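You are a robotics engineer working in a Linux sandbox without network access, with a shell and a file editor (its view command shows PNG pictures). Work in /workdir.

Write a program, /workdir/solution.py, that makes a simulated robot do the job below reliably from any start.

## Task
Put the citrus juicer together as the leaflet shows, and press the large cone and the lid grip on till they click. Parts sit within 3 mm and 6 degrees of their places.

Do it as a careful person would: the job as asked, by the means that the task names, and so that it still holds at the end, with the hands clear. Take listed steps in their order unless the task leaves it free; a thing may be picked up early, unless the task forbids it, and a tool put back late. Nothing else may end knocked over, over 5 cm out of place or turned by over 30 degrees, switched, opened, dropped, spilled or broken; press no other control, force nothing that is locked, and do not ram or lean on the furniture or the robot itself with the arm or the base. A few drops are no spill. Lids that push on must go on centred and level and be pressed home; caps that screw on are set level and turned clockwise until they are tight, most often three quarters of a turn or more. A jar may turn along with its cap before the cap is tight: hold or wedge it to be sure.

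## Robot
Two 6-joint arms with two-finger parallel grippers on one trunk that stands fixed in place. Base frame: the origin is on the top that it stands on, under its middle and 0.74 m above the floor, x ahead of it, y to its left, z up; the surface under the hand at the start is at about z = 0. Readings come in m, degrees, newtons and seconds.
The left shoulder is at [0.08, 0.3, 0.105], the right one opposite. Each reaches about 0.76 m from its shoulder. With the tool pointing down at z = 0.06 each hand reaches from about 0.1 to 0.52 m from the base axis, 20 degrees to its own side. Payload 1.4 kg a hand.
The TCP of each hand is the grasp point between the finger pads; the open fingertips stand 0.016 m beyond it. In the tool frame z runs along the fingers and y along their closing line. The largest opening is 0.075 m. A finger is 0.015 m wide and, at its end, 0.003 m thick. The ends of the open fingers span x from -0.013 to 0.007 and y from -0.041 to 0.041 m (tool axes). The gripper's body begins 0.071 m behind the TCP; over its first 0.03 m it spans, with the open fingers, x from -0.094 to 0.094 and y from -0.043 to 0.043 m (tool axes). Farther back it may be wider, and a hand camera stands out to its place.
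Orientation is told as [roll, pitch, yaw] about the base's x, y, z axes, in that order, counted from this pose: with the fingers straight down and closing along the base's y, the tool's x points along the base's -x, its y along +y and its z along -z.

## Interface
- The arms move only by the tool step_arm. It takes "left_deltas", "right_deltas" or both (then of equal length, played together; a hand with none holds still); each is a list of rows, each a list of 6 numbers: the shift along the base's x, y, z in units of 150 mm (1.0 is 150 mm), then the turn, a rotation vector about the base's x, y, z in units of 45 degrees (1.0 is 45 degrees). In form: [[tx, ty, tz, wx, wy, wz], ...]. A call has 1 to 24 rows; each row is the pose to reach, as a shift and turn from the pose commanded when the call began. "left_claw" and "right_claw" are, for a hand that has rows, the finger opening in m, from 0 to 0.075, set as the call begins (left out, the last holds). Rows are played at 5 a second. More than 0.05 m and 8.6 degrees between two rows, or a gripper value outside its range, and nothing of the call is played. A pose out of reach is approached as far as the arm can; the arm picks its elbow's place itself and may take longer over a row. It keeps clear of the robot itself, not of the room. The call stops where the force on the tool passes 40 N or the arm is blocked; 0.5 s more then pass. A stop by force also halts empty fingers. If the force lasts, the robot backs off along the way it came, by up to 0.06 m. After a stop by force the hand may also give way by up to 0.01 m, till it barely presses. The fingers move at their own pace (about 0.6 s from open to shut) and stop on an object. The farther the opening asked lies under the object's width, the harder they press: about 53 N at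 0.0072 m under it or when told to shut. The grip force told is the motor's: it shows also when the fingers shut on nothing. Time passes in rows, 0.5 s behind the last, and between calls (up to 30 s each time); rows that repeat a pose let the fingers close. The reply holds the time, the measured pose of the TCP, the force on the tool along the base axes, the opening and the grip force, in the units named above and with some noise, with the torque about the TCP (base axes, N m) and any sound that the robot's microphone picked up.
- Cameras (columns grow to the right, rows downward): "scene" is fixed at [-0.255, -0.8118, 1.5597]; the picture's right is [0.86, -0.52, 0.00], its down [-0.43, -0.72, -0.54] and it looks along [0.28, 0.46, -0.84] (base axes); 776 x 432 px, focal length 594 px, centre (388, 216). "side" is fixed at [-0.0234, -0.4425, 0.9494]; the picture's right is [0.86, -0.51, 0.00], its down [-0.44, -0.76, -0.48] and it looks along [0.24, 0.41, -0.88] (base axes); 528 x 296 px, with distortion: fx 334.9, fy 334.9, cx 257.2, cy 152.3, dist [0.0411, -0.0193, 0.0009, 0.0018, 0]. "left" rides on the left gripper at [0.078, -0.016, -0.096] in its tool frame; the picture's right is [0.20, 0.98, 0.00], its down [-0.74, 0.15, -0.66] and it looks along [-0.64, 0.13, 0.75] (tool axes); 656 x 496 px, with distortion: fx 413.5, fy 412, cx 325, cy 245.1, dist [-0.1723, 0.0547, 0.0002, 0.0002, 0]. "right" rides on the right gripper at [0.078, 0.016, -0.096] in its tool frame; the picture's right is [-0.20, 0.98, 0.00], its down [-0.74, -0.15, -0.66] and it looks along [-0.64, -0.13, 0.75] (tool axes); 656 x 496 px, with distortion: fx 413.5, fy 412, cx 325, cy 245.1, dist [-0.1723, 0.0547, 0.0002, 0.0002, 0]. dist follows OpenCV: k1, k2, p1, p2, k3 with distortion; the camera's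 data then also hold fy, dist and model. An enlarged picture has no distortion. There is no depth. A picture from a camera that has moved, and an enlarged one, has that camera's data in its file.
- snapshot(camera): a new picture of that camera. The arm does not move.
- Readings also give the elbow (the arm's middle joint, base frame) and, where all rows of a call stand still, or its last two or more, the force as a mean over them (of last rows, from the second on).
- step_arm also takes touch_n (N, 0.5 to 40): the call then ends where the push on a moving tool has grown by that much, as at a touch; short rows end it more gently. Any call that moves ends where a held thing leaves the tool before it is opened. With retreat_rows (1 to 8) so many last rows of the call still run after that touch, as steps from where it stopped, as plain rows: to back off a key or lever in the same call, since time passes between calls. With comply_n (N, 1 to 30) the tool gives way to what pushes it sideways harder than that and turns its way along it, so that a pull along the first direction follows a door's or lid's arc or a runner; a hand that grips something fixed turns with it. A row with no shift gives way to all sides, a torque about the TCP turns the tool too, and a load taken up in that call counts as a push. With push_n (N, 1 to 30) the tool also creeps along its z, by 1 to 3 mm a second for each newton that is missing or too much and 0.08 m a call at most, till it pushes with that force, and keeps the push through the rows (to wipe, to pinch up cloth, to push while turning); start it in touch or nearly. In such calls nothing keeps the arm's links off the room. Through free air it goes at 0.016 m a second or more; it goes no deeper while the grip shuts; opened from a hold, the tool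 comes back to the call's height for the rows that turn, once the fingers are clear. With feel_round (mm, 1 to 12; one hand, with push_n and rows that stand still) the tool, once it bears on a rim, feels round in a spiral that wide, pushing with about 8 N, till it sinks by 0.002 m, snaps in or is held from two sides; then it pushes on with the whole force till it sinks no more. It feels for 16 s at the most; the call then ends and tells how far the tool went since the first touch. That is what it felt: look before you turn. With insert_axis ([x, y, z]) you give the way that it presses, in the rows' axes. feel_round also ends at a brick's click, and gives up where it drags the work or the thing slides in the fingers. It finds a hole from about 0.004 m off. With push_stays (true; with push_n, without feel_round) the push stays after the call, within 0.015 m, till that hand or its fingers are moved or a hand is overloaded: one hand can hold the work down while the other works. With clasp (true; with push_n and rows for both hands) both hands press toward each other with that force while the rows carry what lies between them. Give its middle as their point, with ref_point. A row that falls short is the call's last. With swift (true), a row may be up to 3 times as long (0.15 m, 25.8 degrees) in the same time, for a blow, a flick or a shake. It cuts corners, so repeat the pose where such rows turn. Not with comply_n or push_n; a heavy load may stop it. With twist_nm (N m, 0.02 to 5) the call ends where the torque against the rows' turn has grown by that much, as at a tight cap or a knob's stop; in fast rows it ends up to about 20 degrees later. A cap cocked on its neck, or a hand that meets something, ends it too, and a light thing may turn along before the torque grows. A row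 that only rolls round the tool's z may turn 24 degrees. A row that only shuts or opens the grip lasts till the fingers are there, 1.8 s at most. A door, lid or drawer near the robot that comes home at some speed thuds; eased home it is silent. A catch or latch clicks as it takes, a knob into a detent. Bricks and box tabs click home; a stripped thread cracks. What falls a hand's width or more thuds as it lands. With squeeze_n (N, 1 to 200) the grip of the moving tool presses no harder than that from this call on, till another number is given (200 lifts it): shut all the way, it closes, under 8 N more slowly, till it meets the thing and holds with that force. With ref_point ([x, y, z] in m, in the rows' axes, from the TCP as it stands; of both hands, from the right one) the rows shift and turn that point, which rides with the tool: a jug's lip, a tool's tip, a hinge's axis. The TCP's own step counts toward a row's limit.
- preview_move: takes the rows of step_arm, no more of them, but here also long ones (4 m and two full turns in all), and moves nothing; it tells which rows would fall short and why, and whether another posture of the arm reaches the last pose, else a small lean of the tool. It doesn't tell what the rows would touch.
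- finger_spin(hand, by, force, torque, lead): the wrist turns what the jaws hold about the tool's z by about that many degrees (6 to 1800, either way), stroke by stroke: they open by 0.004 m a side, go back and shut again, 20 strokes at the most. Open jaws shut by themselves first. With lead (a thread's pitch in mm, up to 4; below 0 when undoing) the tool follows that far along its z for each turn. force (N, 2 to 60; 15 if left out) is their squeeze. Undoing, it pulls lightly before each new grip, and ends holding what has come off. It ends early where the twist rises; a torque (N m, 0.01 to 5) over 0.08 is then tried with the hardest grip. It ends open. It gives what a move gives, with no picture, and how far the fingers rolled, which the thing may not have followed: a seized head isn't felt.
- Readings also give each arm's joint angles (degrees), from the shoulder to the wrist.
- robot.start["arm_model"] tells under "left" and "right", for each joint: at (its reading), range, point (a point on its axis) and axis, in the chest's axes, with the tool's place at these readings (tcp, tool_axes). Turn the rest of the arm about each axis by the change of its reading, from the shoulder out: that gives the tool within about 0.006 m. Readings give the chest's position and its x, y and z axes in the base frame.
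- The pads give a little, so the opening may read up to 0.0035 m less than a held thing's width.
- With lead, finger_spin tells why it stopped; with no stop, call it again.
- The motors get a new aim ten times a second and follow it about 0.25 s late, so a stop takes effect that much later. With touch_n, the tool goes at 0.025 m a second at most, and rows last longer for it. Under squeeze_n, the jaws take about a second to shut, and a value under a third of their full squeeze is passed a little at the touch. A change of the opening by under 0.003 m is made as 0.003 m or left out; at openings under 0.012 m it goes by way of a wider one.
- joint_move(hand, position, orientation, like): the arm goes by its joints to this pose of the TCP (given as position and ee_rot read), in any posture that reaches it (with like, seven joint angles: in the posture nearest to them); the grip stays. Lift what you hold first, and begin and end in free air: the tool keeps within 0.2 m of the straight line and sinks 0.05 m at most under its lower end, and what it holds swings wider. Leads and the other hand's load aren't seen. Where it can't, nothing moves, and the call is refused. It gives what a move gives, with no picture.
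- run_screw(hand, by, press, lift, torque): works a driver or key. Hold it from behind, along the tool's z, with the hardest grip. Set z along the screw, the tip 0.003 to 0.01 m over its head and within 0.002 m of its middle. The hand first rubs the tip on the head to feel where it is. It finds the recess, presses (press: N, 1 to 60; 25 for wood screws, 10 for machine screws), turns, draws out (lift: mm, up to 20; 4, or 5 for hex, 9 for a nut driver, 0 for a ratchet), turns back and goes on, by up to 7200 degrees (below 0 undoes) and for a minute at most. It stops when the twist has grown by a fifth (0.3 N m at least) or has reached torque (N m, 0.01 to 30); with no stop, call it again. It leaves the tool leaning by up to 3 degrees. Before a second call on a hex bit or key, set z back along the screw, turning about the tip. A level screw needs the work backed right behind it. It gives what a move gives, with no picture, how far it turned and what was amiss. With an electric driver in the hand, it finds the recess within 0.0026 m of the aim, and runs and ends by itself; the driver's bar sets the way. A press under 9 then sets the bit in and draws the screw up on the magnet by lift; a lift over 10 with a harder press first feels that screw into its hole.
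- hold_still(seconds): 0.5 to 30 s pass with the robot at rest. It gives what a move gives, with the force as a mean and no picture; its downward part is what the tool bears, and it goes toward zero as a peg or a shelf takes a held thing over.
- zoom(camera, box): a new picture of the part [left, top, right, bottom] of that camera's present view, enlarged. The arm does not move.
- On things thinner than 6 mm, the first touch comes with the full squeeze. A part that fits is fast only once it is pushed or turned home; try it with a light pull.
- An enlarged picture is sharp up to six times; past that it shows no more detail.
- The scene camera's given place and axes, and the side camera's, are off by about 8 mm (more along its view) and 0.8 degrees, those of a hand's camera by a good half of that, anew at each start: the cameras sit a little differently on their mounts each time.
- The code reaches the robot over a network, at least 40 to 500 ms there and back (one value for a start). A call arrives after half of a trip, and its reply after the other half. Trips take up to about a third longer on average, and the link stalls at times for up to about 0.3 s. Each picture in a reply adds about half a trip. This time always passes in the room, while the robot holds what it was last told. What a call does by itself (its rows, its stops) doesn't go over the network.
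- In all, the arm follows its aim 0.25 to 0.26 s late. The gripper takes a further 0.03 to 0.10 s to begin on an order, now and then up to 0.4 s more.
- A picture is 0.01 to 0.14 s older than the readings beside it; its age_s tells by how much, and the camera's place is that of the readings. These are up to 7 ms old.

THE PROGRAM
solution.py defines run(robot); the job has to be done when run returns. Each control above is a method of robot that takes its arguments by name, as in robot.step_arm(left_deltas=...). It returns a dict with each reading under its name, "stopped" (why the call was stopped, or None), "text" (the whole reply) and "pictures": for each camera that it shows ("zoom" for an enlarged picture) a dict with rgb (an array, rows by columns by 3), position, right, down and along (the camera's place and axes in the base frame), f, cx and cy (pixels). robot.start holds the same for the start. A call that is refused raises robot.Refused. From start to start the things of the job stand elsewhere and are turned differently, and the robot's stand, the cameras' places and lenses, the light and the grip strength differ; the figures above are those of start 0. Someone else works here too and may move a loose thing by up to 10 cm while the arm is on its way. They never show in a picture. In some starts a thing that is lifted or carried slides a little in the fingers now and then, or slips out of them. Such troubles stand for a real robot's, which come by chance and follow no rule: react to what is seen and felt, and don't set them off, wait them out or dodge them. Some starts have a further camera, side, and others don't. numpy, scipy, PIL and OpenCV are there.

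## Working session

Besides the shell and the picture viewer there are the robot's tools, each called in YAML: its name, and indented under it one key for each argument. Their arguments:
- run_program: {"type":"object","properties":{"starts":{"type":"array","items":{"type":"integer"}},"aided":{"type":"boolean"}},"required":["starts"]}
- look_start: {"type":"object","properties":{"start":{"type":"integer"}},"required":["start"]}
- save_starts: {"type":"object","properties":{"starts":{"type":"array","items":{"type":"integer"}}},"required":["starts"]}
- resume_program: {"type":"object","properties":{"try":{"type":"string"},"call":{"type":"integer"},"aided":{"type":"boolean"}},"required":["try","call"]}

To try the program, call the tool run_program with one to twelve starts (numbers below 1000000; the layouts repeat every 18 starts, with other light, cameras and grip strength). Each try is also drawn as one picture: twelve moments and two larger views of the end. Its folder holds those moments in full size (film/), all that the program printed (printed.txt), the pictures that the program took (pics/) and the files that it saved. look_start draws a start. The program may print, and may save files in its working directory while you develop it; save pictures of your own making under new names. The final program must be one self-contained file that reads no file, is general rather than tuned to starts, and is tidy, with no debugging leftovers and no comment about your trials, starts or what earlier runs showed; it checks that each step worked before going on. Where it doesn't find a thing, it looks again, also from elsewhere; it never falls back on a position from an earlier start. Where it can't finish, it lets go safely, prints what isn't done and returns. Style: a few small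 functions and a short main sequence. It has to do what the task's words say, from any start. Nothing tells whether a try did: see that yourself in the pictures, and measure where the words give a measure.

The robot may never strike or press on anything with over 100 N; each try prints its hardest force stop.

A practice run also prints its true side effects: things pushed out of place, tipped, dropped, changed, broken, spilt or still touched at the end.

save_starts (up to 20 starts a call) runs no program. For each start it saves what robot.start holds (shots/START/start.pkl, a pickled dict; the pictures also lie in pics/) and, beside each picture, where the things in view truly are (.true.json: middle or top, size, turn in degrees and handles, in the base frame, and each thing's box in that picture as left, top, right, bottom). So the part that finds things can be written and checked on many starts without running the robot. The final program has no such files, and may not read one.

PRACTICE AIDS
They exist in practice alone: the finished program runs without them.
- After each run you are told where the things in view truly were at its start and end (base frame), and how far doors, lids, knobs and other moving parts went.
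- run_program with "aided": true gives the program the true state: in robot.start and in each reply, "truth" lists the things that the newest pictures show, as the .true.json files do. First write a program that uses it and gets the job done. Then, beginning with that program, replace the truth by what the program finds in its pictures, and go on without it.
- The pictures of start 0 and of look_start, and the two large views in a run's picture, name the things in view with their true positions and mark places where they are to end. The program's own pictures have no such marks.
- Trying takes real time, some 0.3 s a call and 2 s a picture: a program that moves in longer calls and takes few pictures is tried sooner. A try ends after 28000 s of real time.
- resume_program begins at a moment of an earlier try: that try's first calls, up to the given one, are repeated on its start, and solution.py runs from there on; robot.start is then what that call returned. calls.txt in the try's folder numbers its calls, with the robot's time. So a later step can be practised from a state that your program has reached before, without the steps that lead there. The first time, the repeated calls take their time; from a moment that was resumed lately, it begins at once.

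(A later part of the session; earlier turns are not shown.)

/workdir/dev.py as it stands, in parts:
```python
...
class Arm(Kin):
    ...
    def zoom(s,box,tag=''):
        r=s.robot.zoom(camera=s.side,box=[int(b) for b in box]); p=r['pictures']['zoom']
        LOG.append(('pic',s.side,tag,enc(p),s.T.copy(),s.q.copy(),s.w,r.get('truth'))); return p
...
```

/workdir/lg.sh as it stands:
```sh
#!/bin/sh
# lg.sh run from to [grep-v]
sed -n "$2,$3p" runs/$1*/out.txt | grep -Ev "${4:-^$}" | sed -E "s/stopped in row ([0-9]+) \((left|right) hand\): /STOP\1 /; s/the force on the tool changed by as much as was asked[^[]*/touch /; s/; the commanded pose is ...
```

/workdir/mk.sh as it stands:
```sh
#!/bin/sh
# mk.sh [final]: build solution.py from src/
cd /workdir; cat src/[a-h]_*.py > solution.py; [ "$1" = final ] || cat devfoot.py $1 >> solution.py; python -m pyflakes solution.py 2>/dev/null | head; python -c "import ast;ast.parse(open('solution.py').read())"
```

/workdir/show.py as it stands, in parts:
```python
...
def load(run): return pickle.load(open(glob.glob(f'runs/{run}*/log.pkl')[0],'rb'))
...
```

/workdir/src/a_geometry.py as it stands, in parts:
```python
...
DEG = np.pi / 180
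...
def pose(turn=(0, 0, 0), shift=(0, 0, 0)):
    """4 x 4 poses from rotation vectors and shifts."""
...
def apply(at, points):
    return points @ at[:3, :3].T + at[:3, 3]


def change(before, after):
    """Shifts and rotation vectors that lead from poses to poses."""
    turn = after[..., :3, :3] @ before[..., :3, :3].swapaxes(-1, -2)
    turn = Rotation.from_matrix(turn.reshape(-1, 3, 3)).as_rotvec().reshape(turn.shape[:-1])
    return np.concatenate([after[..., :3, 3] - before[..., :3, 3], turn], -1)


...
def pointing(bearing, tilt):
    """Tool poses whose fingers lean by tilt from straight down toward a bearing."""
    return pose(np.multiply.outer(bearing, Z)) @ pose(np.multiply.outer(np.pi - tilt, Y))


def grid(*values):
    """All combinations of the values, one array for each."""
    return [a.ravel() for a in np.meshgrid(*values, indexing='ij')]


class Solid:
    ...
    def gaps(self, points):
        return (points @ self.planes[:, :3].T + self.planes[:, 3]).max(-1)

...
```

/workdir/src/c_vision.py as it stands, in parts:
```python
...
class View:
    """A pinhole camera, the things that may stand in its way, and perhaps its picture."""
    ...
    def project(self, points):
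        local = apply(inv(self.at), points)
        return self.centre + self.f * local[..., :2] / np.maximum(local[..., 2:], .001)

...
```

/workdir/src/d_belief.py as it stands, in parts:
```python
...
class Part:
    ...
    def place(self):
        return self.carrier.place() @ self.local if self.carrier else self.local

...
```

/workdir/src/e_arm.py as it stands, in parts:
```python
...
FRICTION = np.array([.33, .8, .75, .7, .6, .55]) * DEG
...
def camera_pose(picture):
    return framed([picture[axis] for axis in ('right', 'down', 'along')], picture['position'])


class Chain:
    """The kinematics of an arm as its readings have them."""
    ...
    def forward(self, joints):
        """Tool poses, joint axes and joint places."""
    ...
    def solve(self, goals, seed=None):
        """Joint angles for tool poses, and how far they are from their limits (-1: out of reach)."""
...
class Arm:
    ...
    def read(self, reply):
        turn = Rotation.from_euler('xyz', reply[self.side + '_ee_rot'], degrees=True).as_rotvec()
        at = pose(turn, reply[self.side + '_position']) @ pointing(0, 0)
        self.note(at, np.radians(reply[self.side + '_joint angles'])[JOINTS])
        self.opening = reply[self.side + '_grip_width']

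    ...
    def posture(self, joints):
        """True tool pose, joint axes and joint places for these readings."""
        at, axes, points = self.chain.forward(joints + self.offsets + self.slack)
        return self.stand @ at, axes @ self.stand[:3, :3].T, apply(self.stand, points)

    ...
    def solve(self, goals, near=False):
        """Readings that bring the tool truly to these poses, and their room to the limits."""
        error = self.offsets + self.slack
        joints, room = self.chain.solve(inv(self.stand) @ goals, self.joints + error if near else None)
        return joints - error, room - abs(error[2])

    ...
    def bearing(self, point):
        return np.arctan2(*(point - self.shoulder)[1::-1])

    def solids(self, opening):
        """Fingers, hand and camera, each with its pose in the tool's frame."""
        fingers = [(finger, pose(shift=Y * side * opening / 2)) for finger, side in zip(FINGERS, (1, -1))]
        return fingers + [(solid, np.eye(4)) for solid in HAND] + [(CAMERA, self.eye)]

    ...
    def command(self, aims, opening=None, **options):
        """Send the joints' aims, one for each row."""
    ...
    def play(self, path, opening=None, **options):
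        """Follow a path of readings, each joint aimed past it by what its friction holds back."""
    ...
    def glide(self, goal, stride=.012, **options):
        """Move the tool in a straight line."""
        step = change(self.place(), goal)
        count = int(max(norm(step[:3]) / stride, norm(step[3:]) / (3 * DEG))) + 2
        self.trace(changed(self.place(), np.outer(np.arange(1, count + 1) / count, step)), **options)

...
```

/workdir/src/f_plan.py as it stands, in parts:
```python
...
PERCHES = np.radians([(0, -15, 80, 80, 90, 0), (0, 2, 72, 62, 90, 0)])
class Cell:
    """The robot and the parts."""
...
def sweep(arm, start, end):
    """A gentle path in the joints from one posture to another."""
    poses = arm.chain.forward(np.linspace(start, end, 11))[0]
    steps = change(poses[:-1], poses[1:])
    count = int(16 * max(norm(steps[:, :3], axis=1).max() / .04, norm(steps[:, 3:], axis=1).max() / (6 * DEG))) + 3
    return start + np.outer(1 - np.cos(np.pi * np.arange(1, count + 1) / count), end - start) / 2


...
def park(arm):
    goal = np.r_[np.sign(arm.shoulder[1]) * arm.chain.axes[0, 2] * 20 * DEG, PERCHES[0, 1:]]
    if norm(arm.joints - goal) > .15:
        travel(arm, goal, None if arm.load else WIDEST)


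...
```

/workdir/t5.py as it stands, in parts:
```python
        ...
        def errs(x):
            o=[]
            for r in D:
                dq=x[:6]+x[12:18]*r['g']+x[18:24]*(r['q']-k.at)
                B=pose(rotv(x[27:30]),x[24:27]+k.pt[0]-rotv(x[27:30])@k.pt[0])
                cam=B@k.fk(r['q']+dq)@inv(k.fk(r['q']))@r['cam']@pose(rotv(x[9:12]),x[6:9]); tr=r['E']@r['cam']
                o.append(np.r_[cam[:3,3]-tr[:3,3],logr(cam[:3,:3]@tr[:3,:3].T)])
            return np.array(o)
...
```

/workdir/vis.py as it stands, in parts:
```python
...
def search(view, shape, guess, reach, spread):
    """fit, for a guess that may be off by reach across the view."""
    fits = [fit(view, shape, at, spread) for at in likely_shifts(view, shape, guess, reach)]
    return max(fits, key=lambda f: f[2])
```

run_program:
  starts: [15,13]
  aided: true

```text
start 15: the program ran to its end; ended at 530 s after 342 calls; force stops 0; side effects: cj big cone is still touched; picture: runs/011_start15/film.png
truly, at the start (base frame, m): juicer motor base middle [0.384, 0.007, 0.038], turned -21.0 degrees; drive shaft middle [0.253, 0.173, 0.062], turned -87.0 degrees; juice jug middle [0.224, 0.389, 0.051], turned 97.0 degrees; green collar middle [0.332, 0.198, 0.015], turned 7.0 degrees; white strainer middle [0.294, -0.362, 0.028], turned -89.0 degrees; pulp disc middle [0.461, 0.216, 0.017], turned -87.0 degrees; small cone middle [0.106, -0.137, 0.023], turned -118.0 degrees; juicer lid middle [0.439, -0.214, 0.045], turned -89.0 degrees; large cone middle [0.499, 0.42, 0.037], turned 111.0 degrees; lid grip middle [0.452, -0.348, 0.019], turned 39.0 degrees; blue drying board middle [0.37, -0.286, 0.004], turned -89.0 degrees; blue drying board middle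 [0.365, 0.3, 0.017], turned -87.0 degrees; red napkin middle [0.308, -0.572, 0.021], its own corners [[0.313, -0.552, 0.001], [0.404, -0.596, 0.002], [0.371, -0.49, 0.001], [0.207, -0.534, 0.001]], 33% lying open; juicer leaflet middle [0.674, 0.064, 0.133], turned -89.0 degrees
truly, at the end (base frame, m): juicer motor base middle [0.384, 0.007, 0.038], turned -21.0 degrees; drive shaft middle [0.384, 0.007, 0.109], turned -81.0 degrees; juice jug middle [0.224, 0.389, 0.051], turned 97.0 degrees; green collar middle [0.383, 0.007, 0.074], turned -6.0 degrees; white strainer middle [0.384, 0.007, 0.1], turned -23.0 degrees; pulp disc middle [0.384, 0.008, 0.092], turned -113.0 degrees; small cone middle [0.109, -0.14, 0.023], turned -123.0 degrees; juicer lid middle [0.439, -0.214, 0.045], turned -89.0 degrees; large cone middle [0.101, -0.121, 0.121], turned 49.0 degrees; lid grip middle [0.452, -0.348, 0.019], turned 39.0 degrees; blue drying board middle [0.37, -0.286, 0.004], turned -89.0 degrees; red napkin middle [0.308, -0.572, 0.021], its own corners [[0.313, -0.552, 0.001], [0.404, -0.596, 0.002], [0.371, -0.49, 0.001], [0.207, -0.534, 0.001]], 33% lying open
a pose is out of reach
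a pose is out of reach
a pose is out of reach
the fingers missed the small cone
the fingers missed the small cone
the fingers missed the small cone
a pose is out of reach
! SETBACK a pose is out of reach
Traceback (most recent call last):
  File "solution.py", line 1271, in run
    try: _run(robot)
         ~~~~^^^^^^^
  File "solution.py", line 1176, in run
    insert(arm, put)
    ~~~~~~^^^^^^^^^^
  File "solution.py", line 1207, in new
    r = old(*a, **k)
  File "solution.py", line 1158, in insert
    press(arm)
    ~~~~~^^^^^
  File "solution.py", line 1207, in new
    r = old(*a, **k)
  File "solution.py", line 1127, in press
    arm.bear_down(raised(tool, arm.place()[2, 3] - tool[2, 3]), force)
    ~~~~~~~~~~~~~^^^^^^^^^^^^^^^^^^^^^^^^^^^^^^^^^^^^^^^^^^^^^^^^^^^^^
  File "solution.py", line 674, in bear_down
    self.command(np.linspace(self.aimed, aim, 5)[[1, 2, 3, 4, 4]])
    ~~~~~~~~~~~~^^^^^^^^^^^^^^^^^^^^^^^^^^^^^^^^^^^^^^^^^^^^^^^^^^
  File "solution.py", line 630, in command
    raise Setback(stop)
<run_path>.Setback: a pose is out of reach

calls 342 t 529.8 cpu 47

start 13: the program ran to its end; ended at 478 s after 321 calls; force stops 0; side effects: cj big cone is still touched; picture: runs/011_start13/film.png
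truly, at the start (base frame, m): juicer motor base middle [0.43, 0.009, 0.038], turned -177.0 degrees; drive shaft middle [0.251, 0.165, 0.062], turned -90.0 degrees; juice jug middle [0.289, 0.381, 0.051], turned 33.0 degrees; green collar middle [0.296, 0.187, 0.015], turned -82.0 degrees; white strainer middle [0.284, -0.345, 0.028], turned -92.0 degrees; pulp disc middle [0.461, 0.193, 0.017], turned -90.0 degrees; small cone middle [0.121, -0.13, 0.023], turned -23.0 degrees; juicer lid middle [0.437, -0.205, 0.045], turned -92.0 degrees; large cone middle [0.51, 0.344, 0.037], turned 155.0 degrees; lid grip middle [0.449, -0.437, 0.019], turned -76.0 degrees; blue drying board middle [0.371, 0.284, 0.017], turned -90.0 degrees; blue drying board middle [0.364, -0.273, 0.004], turned -92.0 degrees; red napkin middle [0.308, -0.572, 0.021], its own corners [[0.313, -0.552, 0.001], [0.404, -0.596, 0.002], [0.371, -0.49, 0.001], [0.207, -0.534, 0.001]], 33% lying open; juicer leaflet middle [0.652, 0.045, 0.133], turned -90.0 degrees
truly, at the end (base frame, m): juicer motor base middle [0.42, -0.003, 0.038], turned -172.0 degrees; drive shaft middle [0.42, -0.004, 0.109], turned -112.0 degrees; juice jug middle [0.289, 0.381, 0.051], turned 33.0 degrees; green collar middle [0.419, -0.004, 0.074], turned -114.0 degrees; white strainer middle [0.284, -0.345, 0.028], turned -92.0 degrees; pulp disc middle [0.42, -0.003, 0.089], turned -99.0 degrees; small cone middle [0.119, -0.133, 0.023], turned -27.0 degrees; juicer lid middle [0.437, -0.205, 0.045], turned -92.0 degrees; large cone middle [0.115, -0.108, 0.123], turned 109.0 degrees; lid grip middle [0.449, -0.437, 0.019], turned -76.0 degrees; blue drying board middle [0.364, -0.273, 0.004], turned -92.0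 degrees; red napkin middle [0.308, -0.572, 0.021], its own corners [[0.313, -0.552, 0.001], [0.404, -0.596, 0.002], [0.371, -0.49, 0.001], [0.207, -0.534, 0.001]], 33% lying open
a pose is out of reach
a pose is out of reach
a pose is out of reach
a pose is out of reach
a pose is out of reach
a pose is out of reach
the fingers missed the small cone
the fingers missed the small cone
the fingers missed the small cone
a pose is out of reach
! SETBACK a pose is out of reach
Traceback (most recent call last):
  File "solution.py", line 1271, in run
    try: _run(robot)
         ~~~~^^^^^^^
  File "solution.py", line 1176, in run
    insert(arm, put)
    ~~~~~~^^^^^^^^^^
  File "solution.py", line 1207, in new
    r = old(*a, **k)
  File "solution.py", line 1158, in insert
    press(arm)
    ~~~~~^^^^^
  File "solution.py", line 1207, in new
    r = old(*a, **k)
  File "solution.py", line 1127, in press
    arm.bear_down(raised(tool, arm.place()[2, 3] - tool[2, 3]), force)
    ~~~~~~~~~~~~~^^^^^^^^^^^^^^^^^^^^^^^^^^^^^^^^^^^^^^^^^^^^^^^^^^^^^
  File "solution.py", line 674, in bear_down
    self.command(np.linspace(self.aimed, aim, 5)[[1, 2, 3, 4, 4]])
    ~~~~~~~~~~~~^^^^^^^^^^^^^^^^^^^^^^^^^^^^^^^^^^^^^^^^^^^^^^^^^^
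  File "solution.py", line 630, in command
    raise Setback(stop)
<run_path>.Setback: a pose is out of reach

calls 321 t 478.1 cpu 45
```

```bash
cd /workdir && grep -n "^==\|^!!" runs/011_start15/out.txt | grep -v "line_up\|lower\|release" | cut -c1-70 | tr '\n' ';'; echo; W=200 ./lg.sh 011_start15 62 135 "^   p[0-9]+ . (socket|motor)"
```

```text
1:== survey ;10:== seek  ;81:== plan drive shaft 1.16 left tilts 23.2 25.0;82:== pick left drive shaft ;95:== insert left ;131:== plan jug 1.19 left tilts 39.0 40.0;133:== pick left jug ;135:!! SETBACK a pose is out of reach;140:== plan jug 1.19 left tilts 39.0 40.0;141:== pick left jug ;143:!! SETBACK a pose is out of reach;148:== plan jug 1.19 left tilts 39.0 40.0;149:== pick left jug ;151:!! SETBACK a pose is out of reach;156:== plan collar 1.19 left tilts 35.0 35.0;157:== pick left collar ;170:== insert left ;216:== plan strainer 1.19 right tilts 44.9 45.0;219:== pick right strainer ;236:== insert right ;282:== plan pulp disc 1.19 left tilts 45.6 45.0;285:== pick left pulp disc ;303:== insert left ;348:== plan small cone 1.18 left tilts 39.4 40.0;350:== pick left small cone ;366:!! SETBACK the fingers missed the small cone;371:== plan small cone 1.18 left tilts 40.3 40.0;372:== pick left small cone ;391:!! SETBACK the fingers missed the small cone;396:== plan small cone 1.18 left tilts 40.3 40.0;397:== pick left small cone ;411:!! SETBACK the fingers missed the small cone;416:== plan large cone 1.18 left tilts 44.6 45.0;417:== pick left large cone ;435:== insert left ;473:== press left;476:!! SETBACK a pose is out of reach;
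#30 t64 r n13 [298.9 -387.1 311.6] F [1 1 2] w 75.0 
#31 t67 l n14 [368.2 252.8 224.4] F [0 1 2] w 75.0 
#32 t70 l n13 [348.2 102 149] F [0 1 1] w 75.0 
 p16 l lid: ok 0.48 n455 inn [-0.3 1.3 0.3] 0.1 sd 1.3 err [7.7 3.2 -1.4] tilt 0.4/0
 p16 l lid grip: NO 0.24 n223 inn [2.4 -0.8 1.9] 0.8 sd 4.0 err [17 2 -5.7] tilt 0.5/0
#35 t76 l n20 [311.9 15 166.7] F [-3 4 -2] w 75.0 
 p18 l collar: ok 0.90 n115 inn [0.3 -0.4 -1] 0.1 sd 1.3 err [5.7 3.6 -0.7] tilt 0.3/0
 p18 l pulp disc: ok 0.76 n204 inn [0.1 0.1 -0.2] 0.2 sd 0.8 err [5.9 4.7 -0.7] tilt 0.6/0
 p18 l lid: ok 0.58 n358 inn [-0.4 1 0.8] 0.4 sd 1.0 err [7.6 3 -1.4] tilt 0.3/0
 p20 l jug: NO 0.00 n0 inn [0 0 0.] 0.0 sd 4.7 err [2.5 0.9 0.5] tilt 1.2/0
 p21 l handle: NO 0.00 n0 inn [0 0 0.] 0.0 sd 4.7 yaw 97.0/97.0
#41 t83 l n15 [168.1 217.2 216.4] F [-1 -2 2] w 75.0 
 p22 l drive shaft: ok 0.63 n117 inn [3.9 -18.8 0.8] 1.7 sd 4.9 err [3.2 4.6 0.1] tilt 1.6/0 yaw -86.1/-87.0
 p23 l drive shaft: ok 0.61 n117 inn [0.1 -0.5 0.1] 0.8 sd 2.7 err [3.3 4.6 -0.1] tilt 2.0/0 yaw -86.0/-87.0
== plan drive shaft 1.16 left tilts 23.2 25.0
== pick left drive shaft 
#44 t87 l n9 [254.1 180.7 148.9] F [-1 -1 2] w 31.9 
 p24 l drive shaft: ok 0.75 n97 inn [-0 2.1 1.6] 0.6 sd 2.9 err [4.4 3.5 0.9] tilt 1.3/0 yaw -85.4/-87.0
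#46 t89 l n3 [254.3 179 140.5] F [2 -1 1] w 31.9 
 p25 l drive shaft: ok 0.68 n103 inn [-0.5 0.7 0.2] 0.3 sd 1.3 err [4.3 3.2 1.2] tilt 1.2/0 yaw -85.1/-87.0
#48 t91 l n5 [253.7 179.4 109.3] F [1 0 1] w 31.9 
 p26 l drive shaft: ok 0.68 n98 inn [0.2 1 0.4] 0.5 sd 1.4 err [4.5 3.1 1.5] tilt 1.0/0 yaw -85.0/-87.0
#50 t92 l n2 [254.2 179.9 102.9] F [1 1 2] w 31.9 
#51 t94 l n2 [255.7 180 102.9] F [0 -1 -2] w 31.9 
#52 t95 l n2 [255.2 179.2 103.9] F [0 1 -3] w 31.9 
#53 t97 l n6 [255.4 179.6 103.7] F [0 0 1] w 11.2 
#54 t99 l n7 [256 180.1 149.3] F [-2 0 -2] w 11.2 
 p27 l drive shaft: ok 0.79 n95 inn [-0.1 0.6 0.2] 1.6 sd 2.9 err [4.7 3.1 1.5] tilt 1.4/1 yaw -84.4/-87.0
== insert left 
#56 t102 l n12 [387.8 14.8 186] F [-4 4 -3] w 11.2 load [0.2 0.2 92.1] [-0.1 0.3] 
#57 t107 r n19 [278.7 -86.2 227.3] F [1 -1 2] w 75.0 
 p29 l drive shaft: ok 0.70 n96 inn [0 0.7 0.4] 2.0 sd 6.3 err [6.5 3.4 0.6] tilt 1.5/0 true [1 1 91.5] yaw -80.8/-83.0
 p30 r drive shaft: ok 0.66 n79 inn [0.2 -0.4 0.7] 1.3 sd 1.8 err [6.3 3.5 0.3] tilt 0.3/0 true [1 1 91.5] yaw -81.2/-83.0
== line_up left
 p31 l drive shaft: ok 0.71 n95 inn [-0 0.2 0.2] 0.5 sd 1.5 err [6.3 3.4 0.4] tilt 0.4/0 true [1 1 91.5] yaw -80.8/-83.0
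 p32 r drive shaft: ok 0.67 n78 inn [-0 -0.1 0.5] 0.2 sd 1.0 err [6.3 3.3 0.3] tilt 0.3/0 true [1 1 91.5] yaw -81.1/-83.0
#63 t111 l n3 [386.1 14.8 170.3] F [4 -4 2] w 11.2 load [-2.6 0.3 76.1] [0.8 -0.2] 
#64 t112 l n2 [388.5 13 174.5] F [0 1 -2] w 11.2 load [1.7 -1 80.4] [-0.1 0.1] 
#65 t113 l n2 [387.4 15.3 171.8] F [4 -4 1] w 11.2 load [-1.2 1.3 77.6] [0.5 -0.2] 
#66 t114 l n2 [387.4 13.7 174.4] F [0 0 -2] w 11.2 load [-0 -0.5 80.3] [0.2 -0] 
 p33 l drive shaft: ok 0.74 n95 inn [-0 0.1 0.4] 0.5 sd 1.5 err [5.9 2.9 0.3] tilt 0.1/0 true [1 1 78.5] yaw -81.2/-83.0
 p34 r drive shaft: ok 0.70 n78 inn [-0 -0.1 0.6] 0.3 sd 1.0 err [6 2.8 0.3] tilt 0.3/0 true [1 1 78.5] yaw -81.4/-83.0
== lower left
#69 t117 l n6 [387.7 12.9 156.8] F [4 -3 2] w 10.9 load [0.2 -1.1 62.7] [0.4 -0.1] 
#70 t119 l n6 [388.1 15.7 149.4] F [5 -2 5] w 10.9 load [1.6 1 55.4] [-0.8 0.3] 
#71 t121 l n4 [386.8 13.9 148.5] F [2 -1 8] w 10.9 load [0.9 -1 54.5] [-0.8 0.2] 
 p35 l drive shaft: ok 0.67 n74 inn [-0.1 0.5 0.5] 1.8 sd 0.5 err [7 1.7 -1.3] tilt 1.0/1 true [0 1 54.5] yaw -81.1/-83.0
 p36 r drive shaft: ok 0.66 n56 inn [1.4 0.2 0.1] 0.2 sd 0.8 err [6.3 2.5 -0.6] tilt 0.9/1 true [0 1 54.5] yaw -81.2/-83.0
== release left motor base 
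#74 t124 l n6 [386.6 14 144.6] F [3 -1 1] w 31.9 
#75 t126 l n7 [388.1 14.4 194.8] F [-4 3 -3] w 31.9 
 p37 l drive shaft: ok 0.72 n112 inn [-0.2 0.2 1.3] 1.3 sd 2.8 err [7 2.6 -0.6] tilt 0.2/0 true [0 0 54.5] yaw -81.2/-83.0
 p38 r drive shaft: ok 0.69 n108 inn [0.9 -0.8 3.9] 3.8 sd 1.4 err [6.6 3.2 0.2] tilt 0.1/0 true [0 0 54.5] yaw -81.6/-83.0
== plan jug 1.19 left tilts 39.0 40.0
#78 t132 r n18 [299.2 -385.1 311.2] F [1 2 -3] w 75.0 
== pick left jug 
#79 t138 l n24 [228.4 365.1 137.2] F [2 -1 2] w 53.9 ["left hand out of reach, approached as far as the arm can: row 22 (row 22: the arm would meet the robot's body; short by 0.006 m and 1.0 degrees)"
!! SETBACK a pose is out of reach
```

```bash
cd /workdir && python fr.py 011_start15 20 36 | sed -E 's/ +/ /g; s/\[ /[/g';  W=200 ./lg.sh 011_start15 219 240 "^   p[0-9]+ . (socket|motor)"; W=200 ./lg.sh 011_start15 350 367
```

```text
46 l 3 dc [0.78 -2.4 3.11 -3.3 0.73 1.95] dq [0.13 -1.06 2.77 -2.95 -0.27 0.33] d0 [-0.62 0.48 0.61 -0.7 -0.97 -1.14] d1 [0.03 -0.86 0.94 -1.06 0.03 0.48] 
48 l 5 dc [0.35 -0.47 7.36 -7.23 0.91 0.37] dq [0.18 -0.81 7.67 -7.19 0.22 0.14] d0 [0.03 -0.86 0.94 -1.06 0.03 0.48] d1 [0.2 -0.53 0.64 -1.09 0.72 0.71] 
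50 l 2 dc [0.03 1.42 1.13 -1.12 0.23 0.39] dq [0.02 0.19 1.26 -1.45 0.39 0.57] d0 [0.2 -0.53 0.64 -1.09 0.72 0.71] d1 [0.22 0.7 0.5 -0.76 0.55 0.53] 
51 l 2 dc [-0.66 -1.07 -1.49 -0.03 -1.29 -1.32] dq [-0.23 0.11 -0.03 -0.23 -0.11 -0.28] d0 [0.22 0.7 0.5 -0.76 0.55 0.53] d1 [-0.21 -0.48 -0.96 -0.56 -0.63 -0.51] 
52 l 2 dc [0.66 -0.53 -0.21 1.46 -0.03 0.4 ] dq [0.22 -0.33 0.04 -0.01 -0.04 -0.2 ] d0 [-0.21 -0.48 -0.96 -0.56 -0.63 -0.51] d1 [0.23 -0.68 -1.21 0.91 -0.62 0.09] 
53 l 6 dc [-0.23 0.68 1.21 -0.91 0.62 -0.09] dq [-0.05 0.09 -0.03 0.03 0.06 0.03] d0 [0.23 -0.68 -1.21 0.91 -0.62 0.09] d1 [0.05 -0.09 0.03 -0.03 -0.06 -0.03] 
54 l 7 dc [-0.43 1.54 -12.13 11.43 -0.19 -0.49] dq [-0.27 1. -11.05 10.55 -0.08 -0.25] d0 [0.05 -0.09 0.03 -0.03 -0.06 -0.03] d1 [-0.11 0.46 -1.05 0.85 -0.17 -0.27] 
56 l 12 dc [13.02 46.56 -56.56 7.28 7.23 15.26] dq [12.38 46.08 -56.75 7.68 6.12 14.14] d0 [-0.11 0.46 -1.05 0.85 -0.17 -0.27] d1 [0.53 0.93 -0.86 0.46 0.94 0.84] 
57 r 19 dc [62.46 2.64 19.55 -21.62 0.54 2.09] dq [62.26 1.82 19.44 -20.36 0.62 2.53] d0 [0.2 -0.4 0.49 0.56 0.54 0.74] d1 [0.41 0.42 0.6 -0.69 0.46 0.3 ] 
63 l 3 dc [0.01 -2.44 5.27 -3.84 -1.65 -0.33] dq [0.07 -0.6 4.48 -2.95 -0.18 0.08] d0 [0.49 0.84 -0.67 0.28 0.87 0.72] d1 [0.42 -1.01 0.11 -0.61 -0.6 0.31] 
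64 l 2 dc [-0.41 -0.21 -1.5 0.96 0.17 -1.02] dq [-0.03 0.03 -0.83 -0.1 -0.05 -0.14] d0 [0.42 -1.01 0.11 -0.61 -0.6 0.31] d1 [0.04 -1.26 -0.56 0.46 -0.39 -0.57] 
65 l 2 dc [-0.11 -0.11 1.5 0.43 0.69 -0.02] dq [-0.09 0. 0.47 0.24 0.08 -0.14] d0 [0.04 -1.26 -0.56 0.46 -0.39 -0.57] d1 [0.02 -1.37 0.47 0.65 0.22 -0.45] 
66 l 2 dc [0.39 -0. -1.5 -0.55 -0.23 1.12] dq [0.14 0. -0.52 0.12 -0.06 0.06] d0 [0.02 -1.37 0.47 0.65 0.22 -0.45] d1 [0.28 -1.38 -0.5 -0.02 0.04 0.6 ] 
69 l 6 dc [0.01 -1.22 6.82 -5.09 -0.74 0.19] dq [0.03 -0.8 5.08 -4.17 -0.13 0.11] d0 [0.28 -1.38 -0.5 -0.02 0.04 0.6 ] d1 [0.25 -1.8 1.24 -0.94 -0.57 0.68] 
70 l 6 dc [-0.66 -0.72 5.16 -4.39 0.75 0.01] dq [-0.31 -2.21 5.22 -4.35 0.07 0.09] d0 [0.25 -1.8 1.24 -0.94 -0.57 0.68] d1 [-0.1 -0.31 1.18 -0.98 0.11 0.6 ] 
71 l 4 dc [0.66 1.9 0.2 -0.22 0.27 -1.14] dq [0.33 0.09 0.06 -0.06 0.09 -0.07] d0 [-0.1 -0.31 1.18 -0.98 0.11 0.6 ] d1 [0.23 1.5 1.33 -1.15 0.29 -0.48] 
== pick right strainer 
#140 t238 r n16 [326.2 -394.9 246.5] F [2 2 1] w 22.9 
#141 t242 r n16 [257.6 -423.6 82] F [2 0 3] w 22.9 
 p54 r strainer: ok 0.71 n196 inn [4.1 3.7 6.4] 1.0 sd 2.5 err [10.6 1.6 -1.5] tilt 0.2/0
#143 t244 r n3 [260.5 -425.5 64] F [1 1 2] w 22.9 
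 p55 r strainer: ok 0.65 n178 inn [0.5 0.5 1.4] 0.4 sd 1.2 err [10.8 1.4 -1.6] tilt 0.2/0
#145 t246 r n3 [260.8 -425.2 52.1] F [0 1 2] w 22.9 
 p56 r strainer: ok 0.64 n154 inn [0.3 0.5 1] 0.2 sd 1.0 err [10.8 1.4 -1.6] tilt 0.2/0
#147 t248 r n2 [261 -425.6 46] F [1 1 2] w 22.9 
#148 t249 r n2 [261 -427.5 50.2] F [1 0 1] w 22.9 
#149 t250 r n2 [260.4 -425.7 44.6] F [-1 -1 2] w 22.9 
#150 t251 r n2 [261.6 -426.3 49.6] F [-1 -1 -2] w 22.9 
#151 t252 r n2 [261.4 -425.8 46.6] F [-1 0 -2] w 22.9 
#152 t253 r n2 [263.6 -427.6 51.5] F [-2 0 -2] w 22.9 
#153 t255 r n6 [263.8 -427.8 51.4] F [0 0 0] w 3.4 
#154 t257 r n5 [261.4 -426.8 79.4] F [1 0 -4] w 3.4 
 p57 r strainer: ok 0.65 n144 inn [-0.5 1.4 -0.2] 0.8 sd 2.4 err [10.9 2.5 -0.8] tilt 1.1/1
== insert right 
#156 t262 r n19 [458.5 -500.5 219.6] F [-4 1 -3] w 3.4 
#157 t266 r n18 [433.5 -55.1 218.4] F [-2 -1 -3] w 3.4 load [-1.9 -3 173.1] [0.4 1] 
#158 t271 l n19 [280.1 89.2 264.8] F [-1 1 2] w 75.0 
== pick left small cone 
#239 t385 l n16 [260.5 100 274.6] F [2 1 2] w 62.6 
#240 t389 l n15 [117.7 -135 73.8] F [0 0 3] w 62.6 
 p84 l small cone: ok 0.71 n179 inn [-3.7 3 -1.7] 1.5 sd 4.4 err [7.5 -4.5 -1.6] tilt 0.3/0
#242 t391 l n3 [114.5 -133.4 61.1] F [-1 1 2] w 62.6 
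#243 t392 l n2 [114.6 -134.3 62.3] F [0 1 -2] w 62.6 
 p85 l small cone: ok 0.71 n178 inn [0.1 1.3 -0.1] 0.4 sd 1.3 err [7.4 -4.2 -1.3] tilt 0.3/0
#245 t394 l n7 [114.3 -132.9 20.9] F [1 1 1] w 62.6 
 p86 l small cone: ok 0.64 n178 inn [-0.7 0.5 0.3] 0.1 sd 1.4 err [7.4 -4.2 -1.3] tilt 0.3/0
#247 t396 l n2 [114.6 -132.5 16.7] F [0 5 5] w 62.6 
#248 t397 l n2 [114.6 -132.5 16.6] F [0 5 2] w 62.6 
#249 t398 l n2 [114.6 -132.5 16.7] F [1 6 1] w 62.6 
#250 t399 l n2 [114.6 -132.5 16.7] F [0 5 2] w 62.6 
#251 t400 l n2 [114.5 -132.5 16.7] F [1 5 2] w 62.6 
#252 t402 l n2 [114.5 -132.5 16.7] F [1 5 1] w 62.6 
#253 t403 l n6 [115.5 -133.6 17] F [0 -1 3] w 53.0 
!! SETBACK the fingers missed the small cone
#254 t405 l n6 [116.4 -134.5 17.1] F [0 0 3] w 72.8 
```

```bash
cd /workdir && cat > x2.py <<'E'
def _run(robot):
    cell = Cell(robot); rec = []; pv = []
    rng = np.random.default_rng(1); arm = cell.arms[0]
    def goto(a, q): a.play(sweep(a, a.joints, q))
    for a in cell.arms: goto(a, np.r_[0, PERCHES[0, 1:]])
    for n in range(350):
        q = np.radians([rng.choice([0, 45, 90]), rng.uniform(-75, 10), rng.uniform(90, 170), rng.uniform(-30, 85), 90 + rng.normal() * 15, rng.normal() * 30])
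        T = arm.chain.forward(q)[0]
        if not .015 < T[2, 3] < .35 or T[2, 2] > -.2 or (q < arm.chain.limits[:, 0]).any() or (q > arm.chain.limits[:, 1]).any(): continue
        row = change(arm.chain.forward(arm.aimed)[0], T) / np.repeat([.15, 45 * DEG], 3)
        try: r = robot.preview_move(left_deltas=[row.tolist()])['text']
        except robot.Refused as e: r = 'REF ' + str(e)
        pv.append((q, T, r))
    def dither(a, goal, amp, rows):
        q = a.solve(goal, near=True)[0]
        k = np.arange(rows); wave = (-1.) ** (k // (1 if rows < 14 else 2)) * np.linspace(1, .3, rows)
        s = np.sign(q - a.joints)
        a.command(np.vstack([q + a.bias + np.outer(wave, amp * FRICTION * s), q + a.bias]))
        a.bias = a.bias + .5 * (q - a.joints)
    def wrist(a, goal, n):
        at, ax, pt = a.posture(a.joints); e = change(at, goal)
        J = np.c_[np.cross(ax, at[:3, 3] - pt), ax].T
        use = [0, 3] if n % 2 == 0 else [3, 4]
        dq = np.zeros(6); dq[use] = np.linalg.solve(J[:2][:, use], e[:2])
        a.play(a.joints + np.outer([.5, 1], dq))
    for a in cell.arms:
        for home in (pose(shift=[.42, .3 * np.sign(a.shoulder[1]), .2]) @ pointing(0, 30 * DEG), pose(shift=[.36, .3 * np.sign(a.shoulder[1]), .17]) @ pointing(0, 25 * DEG)):
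            goto(a, a.solve(home)[0])
            for trial in range(25):
                m = trial % 5; a.bias = np.zeros(6)
                a.glide(pose(shift=np.r_[rng.normal(size=2) * .004, .012]) @ home)
                goal = pose(shift=rng.normal(size=3) * .002) @ home
                a.glide(goal, .008); errs = [change(goal, a.place())]
                for it in range(3):
                    if m == 0: a.glide(goal, .008)
                    elif m == 1: dither(a, goal, 3, 10)
                    elif m == 2: dither(a, goal, 2.2, 16)
                    else: wrist(a, goal, m)
                    errs.append(change(goal, a.place()))
                rec.append((m, np.array(errs)))
        goto(a, np.r_[0, PERCHES[0, 1:]])
    pickle.dump((rec, pv), open('rec.pkl', 'wb'))
E
./mk.sh x2.py
```

```text
(no output)
```

run_program:
  starts: [15]

```text
start 15: the program ran to its end; ended at 57 s after 194 calls; force stops 0; side effects: none; picture: runs/012_start15/film.png
truly, at the start (base frame, m): juicer motor base middle [0.384, 0.007, 0.038], turned -21.0 degrees; drive shaft middle [0.253, 0.173, 0.062], turned -87.0 degrees; juice jug middle [0.224, 0.389, 0.051], turned 97.0 degrees; green collar middle [0.332, 0.198, 0.015], turned 7.0 degrees; white strainer middle [0.294, -0.362, 0.028], turned -89.0 degrees; pulp disc middle [0.461, 0.216, 0.017], turned -87.0 degrees; small cone middle [0.106, -0.137, 0.023], turned -118.0 degrees; juicer lid middle [0.439, -0.214, 0.045], turned -89.0 degrees; large cone middle [0.499, 0.42, 0.037], turned 111.0 degrees; lid grip middle [0.452, -0.348, 0.019], turned 39.0 degrees; blue drying board middle [0.37, -0.286, 0.004], turned -89.0 degrees; blue drying board middle [0.365, 0.3, 0.017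], turned -87.0 degrees; red napkin middle [0.308, -0.572, 0.021], its own corners [[0.313, -0.552, 0.001], [0.404, -0.596, 0.002], [0.371, -0.49, 0.001], [0.207, -0.534, 0.001]], 33% lying open; juicer leaflet middle [0.674, 0.064, 0.133], turned -89.0 degrees
truly, at the end (base frame, m): juicer motor base middle [0.384, 0.007, 0.038], turned -21.0 degrees; drive shaft middle [0.253, 0.173, 0.062], turned -87.0 degrees; juice jug middle [0.224, 0.389, 0.051], turned 97.0 degrees; green collar middle [0.332, 0.198, 0.015], turned 7.0 degrees; white strainer middle [0.294, -0.362, 0.028], turned -89.0 degrees; pulp disc middle [0.461, 0.216, 0.017], turned -87.0 degrees; small cone middle [0.106, -0.137, 0.023], turned -118.0 degrees; juicer lid middle [0.439, -0.214, 0.045], turned -89.0 degrees; large cone middle [0.499, 0.42, 0.037], turned 111.0 degrees; lid grip middle [0.452, -0.348, 0.019], turned 39.0 degrees; blue drying board middle [0.365, 0.3, 0.017], turned -87.0 degrees; blue drying board middle [0.37, -0.286, 0.004], turned -89.0 degrees; juicer leaflet middle [0.674, 0.064, 0.133], turned -89.0 degrees; red napkin middle [0.308, -0.572, 0.021], its own corners [[0.313, -0.552, 0.001], [0.404, -0.596, 0.002], [0.371, -0.49, 0.001], [0.207, -0.534, 0.001]], 33% lying open
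!! SETBACK row 2 steps farther than a row can; nothing moved
Traceback (most recent call last):
  File "solution.py", line 1271, in run
    try: _run(robot)
         ~~~~^^^^^^^
  File "solution.py", line 1311, in _run
    elif m == 1: dither(a, goal, 3, 10)
                 ~~~~~~^^^^^^^^^^^^^^^^
  File "solution.py", line 1293, in dither
    a.command(np.vstack([q + a.bias + np.outer(wave, amp * FRICTION * s), q + a.bias]))
    ~~~~~~~~~^^^^^^^^^^^^^^^^^^^^^^^^^^^^^^^^^^^^^^^^^^^^^^^^^^^^^^^^^^^^^^^^^^^^^^^^^^
  File "solution.py", line 622, in command
    reply = self.cell.call('step_arm', **{self.side + '_deltas': deltas.tolist()}, **options)
  File "solution.py", line 1207, in new
    r = old(*a, **k)
  File "solution.py", line 794, in call
    raise Setback(str(refusal)) from None
<run_path>.Setback: row 2 steps farther than a row can; nothing moved

calls 10 t 57.1 cpu 1
```

```bash
cd /workdir && sed -i 's/dither(a, goal, 3, 10)/dither(a, goal, 1.8, 8)/; s/dither(a, goal, 2.2, 16)/dither(a, goal, 1.6, 16)/; s/^    def dither/    pickle.dump(pv, open("pv.pkl", "wb"))\n    def dither/' x2.py && ./mk.sh x2.py
```

```text
(no output)
```

run_program:
  starts: [15]
  aided: true

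```text
start 15: the program ran to its end; ended at 932 s after 691 calls; force stops 0; side effects: none; picture: runs/013_start15/film.png
truly, at the start (base frame, m): juicer motor base middle [0.384, 0.007, 0.038], turned -21.0 degrees; drive shaft middle [0.253, 0.173, 0.062], turned -87.0 degrees; juice jug middle [0.224, 0.389, 0.051], turned 97.0 degrees; green collar middle [0.332, 0.198, 0.015], turned 7.0 degrees; white strainer middle [0.294, -0.362, 0.028], turned -89.0 degrees; pulp disc middle [0.461, 0.216, 0.017], turned -87.0 degrees; small cone middle [0.106, -0.137, 0.023], turned -118.0 degrees; juicer lid middle [0.439, -0.214, 0.045], turned -89.0 degrees; large cone middle [0.499, 0.42, 0.037], turned 111.0 degrees; lid grip middle [0.452, -0.348, 0.019], turned 39.0 degrees; blue drying board middle [0.37, -0.286, 0.004], turned -89.0 degrees; blue drying board middle [0.365, 0.3, 0.017], turned -87.0 degrees; red napkin middle [0.308, -0.572, 0.021], its own corners [[0.313, -0.552, 0.001], [0.404, -0.596, 0.002], [0.371, -0.49, 0.001], [0.207, -0.534, 0.001]], 33% lying open; juicer leaflet middle [0.674, 0.064, 0.133], turned -89.0 degrees
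truly, at the end (base frame, m): juicer motor base middle [0.384, 0.007, 0.038], turned -21.0 degrees; drive shaft middle [0.253, 0.173, 0.062], turned -87.0 degrees; juice jug middle [0.224, 0.389, 0.051], turned 97.0 degrees; green collar middle [0.332, 0.198, 0.015], turned 7.0 degrees; white strainer middle [0.294, -0.362, 0.028], turned -89.0 degrees; pulp disc middle [0.461, 0.216, 0.017], turned -87.0 degrees; small cone middle [0.106, -0.137, 0.023], turned -118.0 degrees; juicer lid middle [0.439, -0.214, 0.045], turned -89.0 degrees; large cone middle [0.499, 0.42, 0.037], turned 111.0 degrees; lid grip middle [0.452, -0.348, 0.019], turned 39.0 degrees; blue drying board middle [0.365, 0.3, 0.017], turned -87.0 degrees; blue drying board middle [0.37, -0.286, 0.004], turned -89.0 degrees; red napkin middle [0.308, -0.572, 0.021], its own corners [[0.313, -0.552, 0.001], [0.404, -0.596, 0.002], [0.371, -0.49, 0.001], [0.207, -0.534, 0.001]], 33% lying open

calls 508 t 932.0 cpu 4
```

```bash
cd /workdir && python - <<'E'
from fr import *
import re,collections
rec,pv=pickle.load(open('runs/013_start15/rec.pkl','rb'))
for m in range(5):
    E=np.array([e for k,e in rec if k==m])
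    print(m,'lat rms',np.sqrt((E[...,:2]**2).sum(-1).mean(0))*1e3,'max',norm(E[...,:2],axis=-1).max(0)*1e3,'z',np.sqrt((E[...,2]**2).mean(0))*1e3,'zmax',abs(E[...,2]).max(0)*1e3,'ang',np.sqrt((E[...,3:]**2).sum(-1).mean(0))/DEG)
print(collections.Counter(re.sub(r'[-0-9.]+','#',t)[:130] for q,T,t in pv).most_common(6))
ch=Chain(pickle.load(open('runs/013_start15/log.pkl','rb'))[0][1],'left')
print(ch.forward(np.radians([0,0,90,0,90,0]))[2])
rows=[]
for q,T,t in pv:
    P=ch.forward(q)[2]; rel=lambda p:(np.hypot(*(p-P[0])[:2]),p[2])
    rows.append(('body' in t,*q/DEG,*np.array(rel(P[3]))*1e3,*np.array(rel(P[4]))*1e3,*np.array(rel(T[:3,3]))*1e3))
rows=np.array(rows); b=rows[rows[:,0]>0]; ok=rows[rows[:,0]==0]
np.set_printoptions(precision=0)
print(len(b),len(ok)); print(b[np.argsort(-b[:,9])][:14,1:]); print(ok[np.argsort(ok[:,9])][:14,1:])
E
```

```text
0 lat rms [1.72 1.06 0.95 0.96] max [2.44 2.52 1.82 1.69] z [1.48 1.3  0.85 0.77] zmax [2.63 4.23 1.84 2.22] ang [0.57 0.35 0.26 0.24]
1 lat rms [1.65 0.95 0.66 0.53] max [2.97 1.85 1.05 0.97] z [1.63 1.64 1.4  0.96] zmax [3.38 3.51 2.5  1.98] ang [0.55 0.34 0.26 0.2 ]
2 lat rms [1.54 1.01 0.81 0.65] max [2.31 2.4  1.68 1.05] z [1.47 2.08 0.72 0.91] zmax [2.81 4.72 1.22 2.1 ] ang [0.55 0.4  0.2  0.24]
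3 lat rms [2.02 0.96 0.7  0.43] max [3.5  1.95 1.57 0.69] z [1.86 1.97 2.07 2.41] zmax [3.01 4.31 4.41 4.93] ang [0.61 0.53 0.46 0.46]
4 lat rms [1.63 0.83 0.69 0.81] max [3.09 1.64 1.83 1.53] z [1.75 1.62 1.71 1.81] zmax [2.99 3.52 3.62 3.87] ang [0.58 0.36 0.4  0.42]
[('every row is in reach', 130), ("left hand would fall short: row # (row #: the arm would meet the robot's body; short by # m and # degrees; no clear posture reache", 23), ('left hand would fall short: row # (row #: joint # at its end (# is at the shoulder); short by # m and # degrees; no clear posture ', 16), ('left hand would fall short: row # (row #: joint # at its end (# is at the shoulder); short by # m and # degrees; another posture o', 10), ("left hand would fall short: row # (row #: the arm would meet the robot's body; short by # m and # degrees; another posture of the ", 3), ("left hand would fall short: row # (row #: the arm can't take that pose from this posture; short by # m and # degrees; another post", 1)]
[[0.06 0.3  0.06]
 [0.08 0.3  0.1 ]
 [0.08 0.3  0.37]
 [0.32 0.3  0.43]
 [0.4  0.3  0.47]
 [0.43 0.3  0.43]]
26 157
[[ 90.   6. 119.   3.  58.   5. 284. 275. 366. 259. 433. 108.]
 [ 90.  -0. 119.  11.  62.  37. 263. 306. 345. 289. 413. 145.]
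 [ 90.   1. 124.   0.  94.  18. 260. 280. 343. 270. 434. 108.]
 [ 90.  -5. 109.  62.  92. -39. 248. 368. 305. 306. 275. 128.]
 [ 90. -17. 125.  18.  79.  27. 194. 338. 277. 327. 363. 169.]
 [ 90. -17. 153.  -8. 101. -15. 156. 223. 239. 208. 318.  44.]
 [ 45.   9. 139.  75. 104.  42. 243. 189. 221. 108.  54.  36.]
 [ 90. -41. 158. -13.  84.  33.  93. 245. 175. 264. 315. 147.]
 [ 90. -42. 159.   5.  63.  28.  89. 245. 173. 239. 266.  99.]
 [ 90. -33. 146.  70.  95. -40. 124. 286. 160. 210.  90.  50.]
 [  0. -39. 136.  81. 103. -14. 105. 339. 146. 267.  84. 105.]
 [ 90. -51. 168.   5.  88. -12.  59. 212. 143. 206. 241.  48.]
 [ 45. -56. 152.  51. 112.   8.  52. 288. 125. 247. 151.  70.]
 [  0. -51. 149.  68. 109.  16.  67. 295. 122. 232.  90.  56.]]
[[ 45. -61. 103.  74. 105. -14.  92. 456.   9. 459. 111. 316.]
 [ 90. -64. 107.  73.  69.  -9.  95. 441.  11. 445. 109. 302.]
 [ 45. -75. 131.  54.  89. -20.  64. 361.  19. 373. 149. 240.]
 [  0. -69. 127.  78.  84.  -5.  54. 381.  26. 356.  85. 180.]
 [ 45. -67. 107.  84. 102. -36. 114. 434.  30. 426.  84. 276.]
 [ 90. -67. 124.  59. 122.   2.  48. 392.  36. 395. 153. 258.]
 [ 45. -65. 100.  82. 110. -39. 129. 451.  45. 452.  99. 320.]
 [  0. -56. 109.  71.  94.  14.  37. 449.  46. 439. 136. 277.]
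 [ 90. -53. 108.  83.  95. -15.  27. 452.  52. 424. 104. 246.]
 [  0. -74. 142.  53.  73.   6.  32. 326.  52. 323. 156. 172.]
 [  0. -70. 137.  42.  76. -61.  29. 347.  53. 362. 197. 252.]
 [ 90. -70. 141.  68.  80.  -2.  14. 331.  64. 300. 110. 121.]
 [ 90. -65. 132.  62.  92.  12.  18. 367.  65. 352. 143. 183.]
 [ 90.   5. 167.  84.  81. -17. 136. 133.  73.  77. 109. 118.]]
```

```bash
cd /workdir && cat > t11.py <<'E'
import pickle,glob
exec(''.join(open(f).read() for f in sorted(glob.glob('src/[a-f]_*.py'))))
np.set_printoptions(precision=0,suppress=True,linewidth=200)
class R: start=pickle.load(open('shots/15/start.pkl','rb'))
cell=Cell(R); arm=cell.arms[0]
rec,pv=pickle.load(open('runs/013_start15/rec.pkl','rb'))
pv.append((arm.solve(pose(shift=[.224,.362,.135])@pointing(arm.bearing(np.array([.224,.389,0])),39*DEG))[0],None,'body'))
rows=[]
for q,T,t in pv:
    if 'body' not in t and 'every' not in t: continue
    tool,_,P=arm.posture(q)
    def gap(pts): return min(s.gaps(apply(inv(tool@at),pts)).min() for s,at in arm.solids(.075))
    col=np.linspace(P[0]*[1,1,0],P[0]*[1,1,0]+.11*Z,8); up=np.linspace(P[1],P[2],14); post=np.linspace([-.03,0,0],[-.03,0,.5],30)
    a,b=P[2],P[3]; al=np.clip((post-a)@(b-a)/norm(b-a)**2,0,1)
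    import re; m=re.search(r'short by ([0-9.]+)',t)
    rows.append(('body' in t,gap(col)*1e3,gap(up)*1e3,gap(post)*1e3,norm(post-a-al[:,None]*(b-a),axis=1).min()*1e3,float(m[1])*1e3 if m else 0,*q/DEG))
rows=np.array(rows); b=rows[rows[:,0]>0]; ok=rows[rows[:,0]==0]
print(b[:,1:]); 
for c in (1,2,3,4): print(np.sort(ok[:,c])[:8])
E
python t11.py | sed -E 's/\. +/ /g; s/ +/ /g'
```

```text
[[ 41 37 114 296 41 45 -61 168 29 122 -33.]
 [141 80 25 169 14 90 -17 153 -8 101 -15.]
 [ 48 15 229 300 25 0 -39 136 81 103 -14.]
 [ 11 11 181 301 110 45 -64 155 66 100 -1.]
 [179 127 6 139 17 90 -17 125 18 79 27.]
 [ -1 -4 143 300 74 0 -53 147 81 91 48.]
 [226 125 14 99 45 90 1 124 0 94 18.]
 [ 11 -4 92 286 128 90 -63 153 48 93 -11.]
 [ -4 12 113 277 121 90 -61 156 59 69 -14.]
 [260 117 8 91 106 90 6 119 3 58 5.]
 [ 5 -5 162 292 78 45 -56 152 51 112 8.]
 [136 116 1 104 3 90 -5 109 62 92 -39.]
 [ 98 80 33 229 5 90 -42 159 5 63 28.]
 [ 15 9 150 300 79 0 -51 149 68 109 16.]
 [ 44 27 198 286 15 45 -47 136 85 97 24.]
 [ -2 -8 207 300 97 0 -59 158 72 98 -45.]
 [ 71 52 58 257 200 90 -51 168 5 88 -12.]
 [ 37 -2 210 300 70 0 -69 144 76 97 -10.]
 [ 27 14 73 198 84 90 -33 146 70 95 -40.]
 [213 141 12 98 9 90 -0 119 11 62 37.]
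 [ 15 2 140 318 121 90 -75 154 75 81 -25.]
 [ 93 61 4 226 21 90 -41 158 -13 84 33.]
 [ 43 34 162 310 12 45 -70 153 59 96 35.]
 [ 36 46 139 276 23 45 9 139 75 104 42.]
 [ 49 40 94 307 35 90 -72 155 31 101 14.]
 [ 24 23 115 306 102 45 -74 169 24 73 -41.]
 [ 39 36 159 265 0 -16 -50 136 55 98 10.]]
[37 45 46 49 51 52 54 55.]
[26 29 36 38 40 41 44 45.]
[-12 -3 0 4 7 11 17 18.]
[ 90 94 105 107 109 114 119 128.]
```

```bash
cd /workdir
cat > x3.py <<'E'
def _run(robot):
    cell = Cell(robot); rec = []
    for arm in cell.arms:
        arm.glide(pose(shift=arm.place()[:3, 3] * [1, 1, 0] + .2 * Z) @ pointing(0, 22 * DEG), .02)
    for arm in cell.arms: park(arm)
    arm = cell.arms[1]; L = robot.start['pictures']['scene']
    v = View(camera_pose(L), L['f'], (L['cx'], L['cy']), L['rgb'].shape[1::-1])
    arm.play(sweep(arm, arm.joints, np.radians([95, 5, 88, 60, 90, 0]) * [-arm.chain.axes[0, 2], 1, 1, 1, 1, 1]))
    for x0, x1, y0, y1 in ((.12, .58, .1, .52), (.05, .55, -.2, .2), (.15, .58, -.52, -.1)):
        uv = v.project(np.column_stack(grid([x0, x1], [y0, y1], [.0, .06])))
        lo, hi = uv.min(0), uv.max(0)
        r = robot.zoom(camera='scene', box=[int(t) for t in (*np.maximum(lo, 0), *np.minimum(hi, v.size))])
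        p = dict(r['pictures']['zoom']); p['shape'] = p['rgb'].shape
        p['rgb'] = cv2.imencode('.jpg', p['rgb'], [cv2.IMWRITE_JPEG_QUALITY, 95, cv2.IMWRITE_JPEG_SAMPLING_FACTOR, cv2.IMWRITE_JPEG_SAMPLING_FACTOR_444])[1].tobytes()
        rec.append((p, r.get('truth'), [a.joints for a in cell.arms]))
    pickle.dump((rec, robot.start), open('rec.pkl', 'wb'))
E
./mk.sh x3.py
```

```text
(no output)
```

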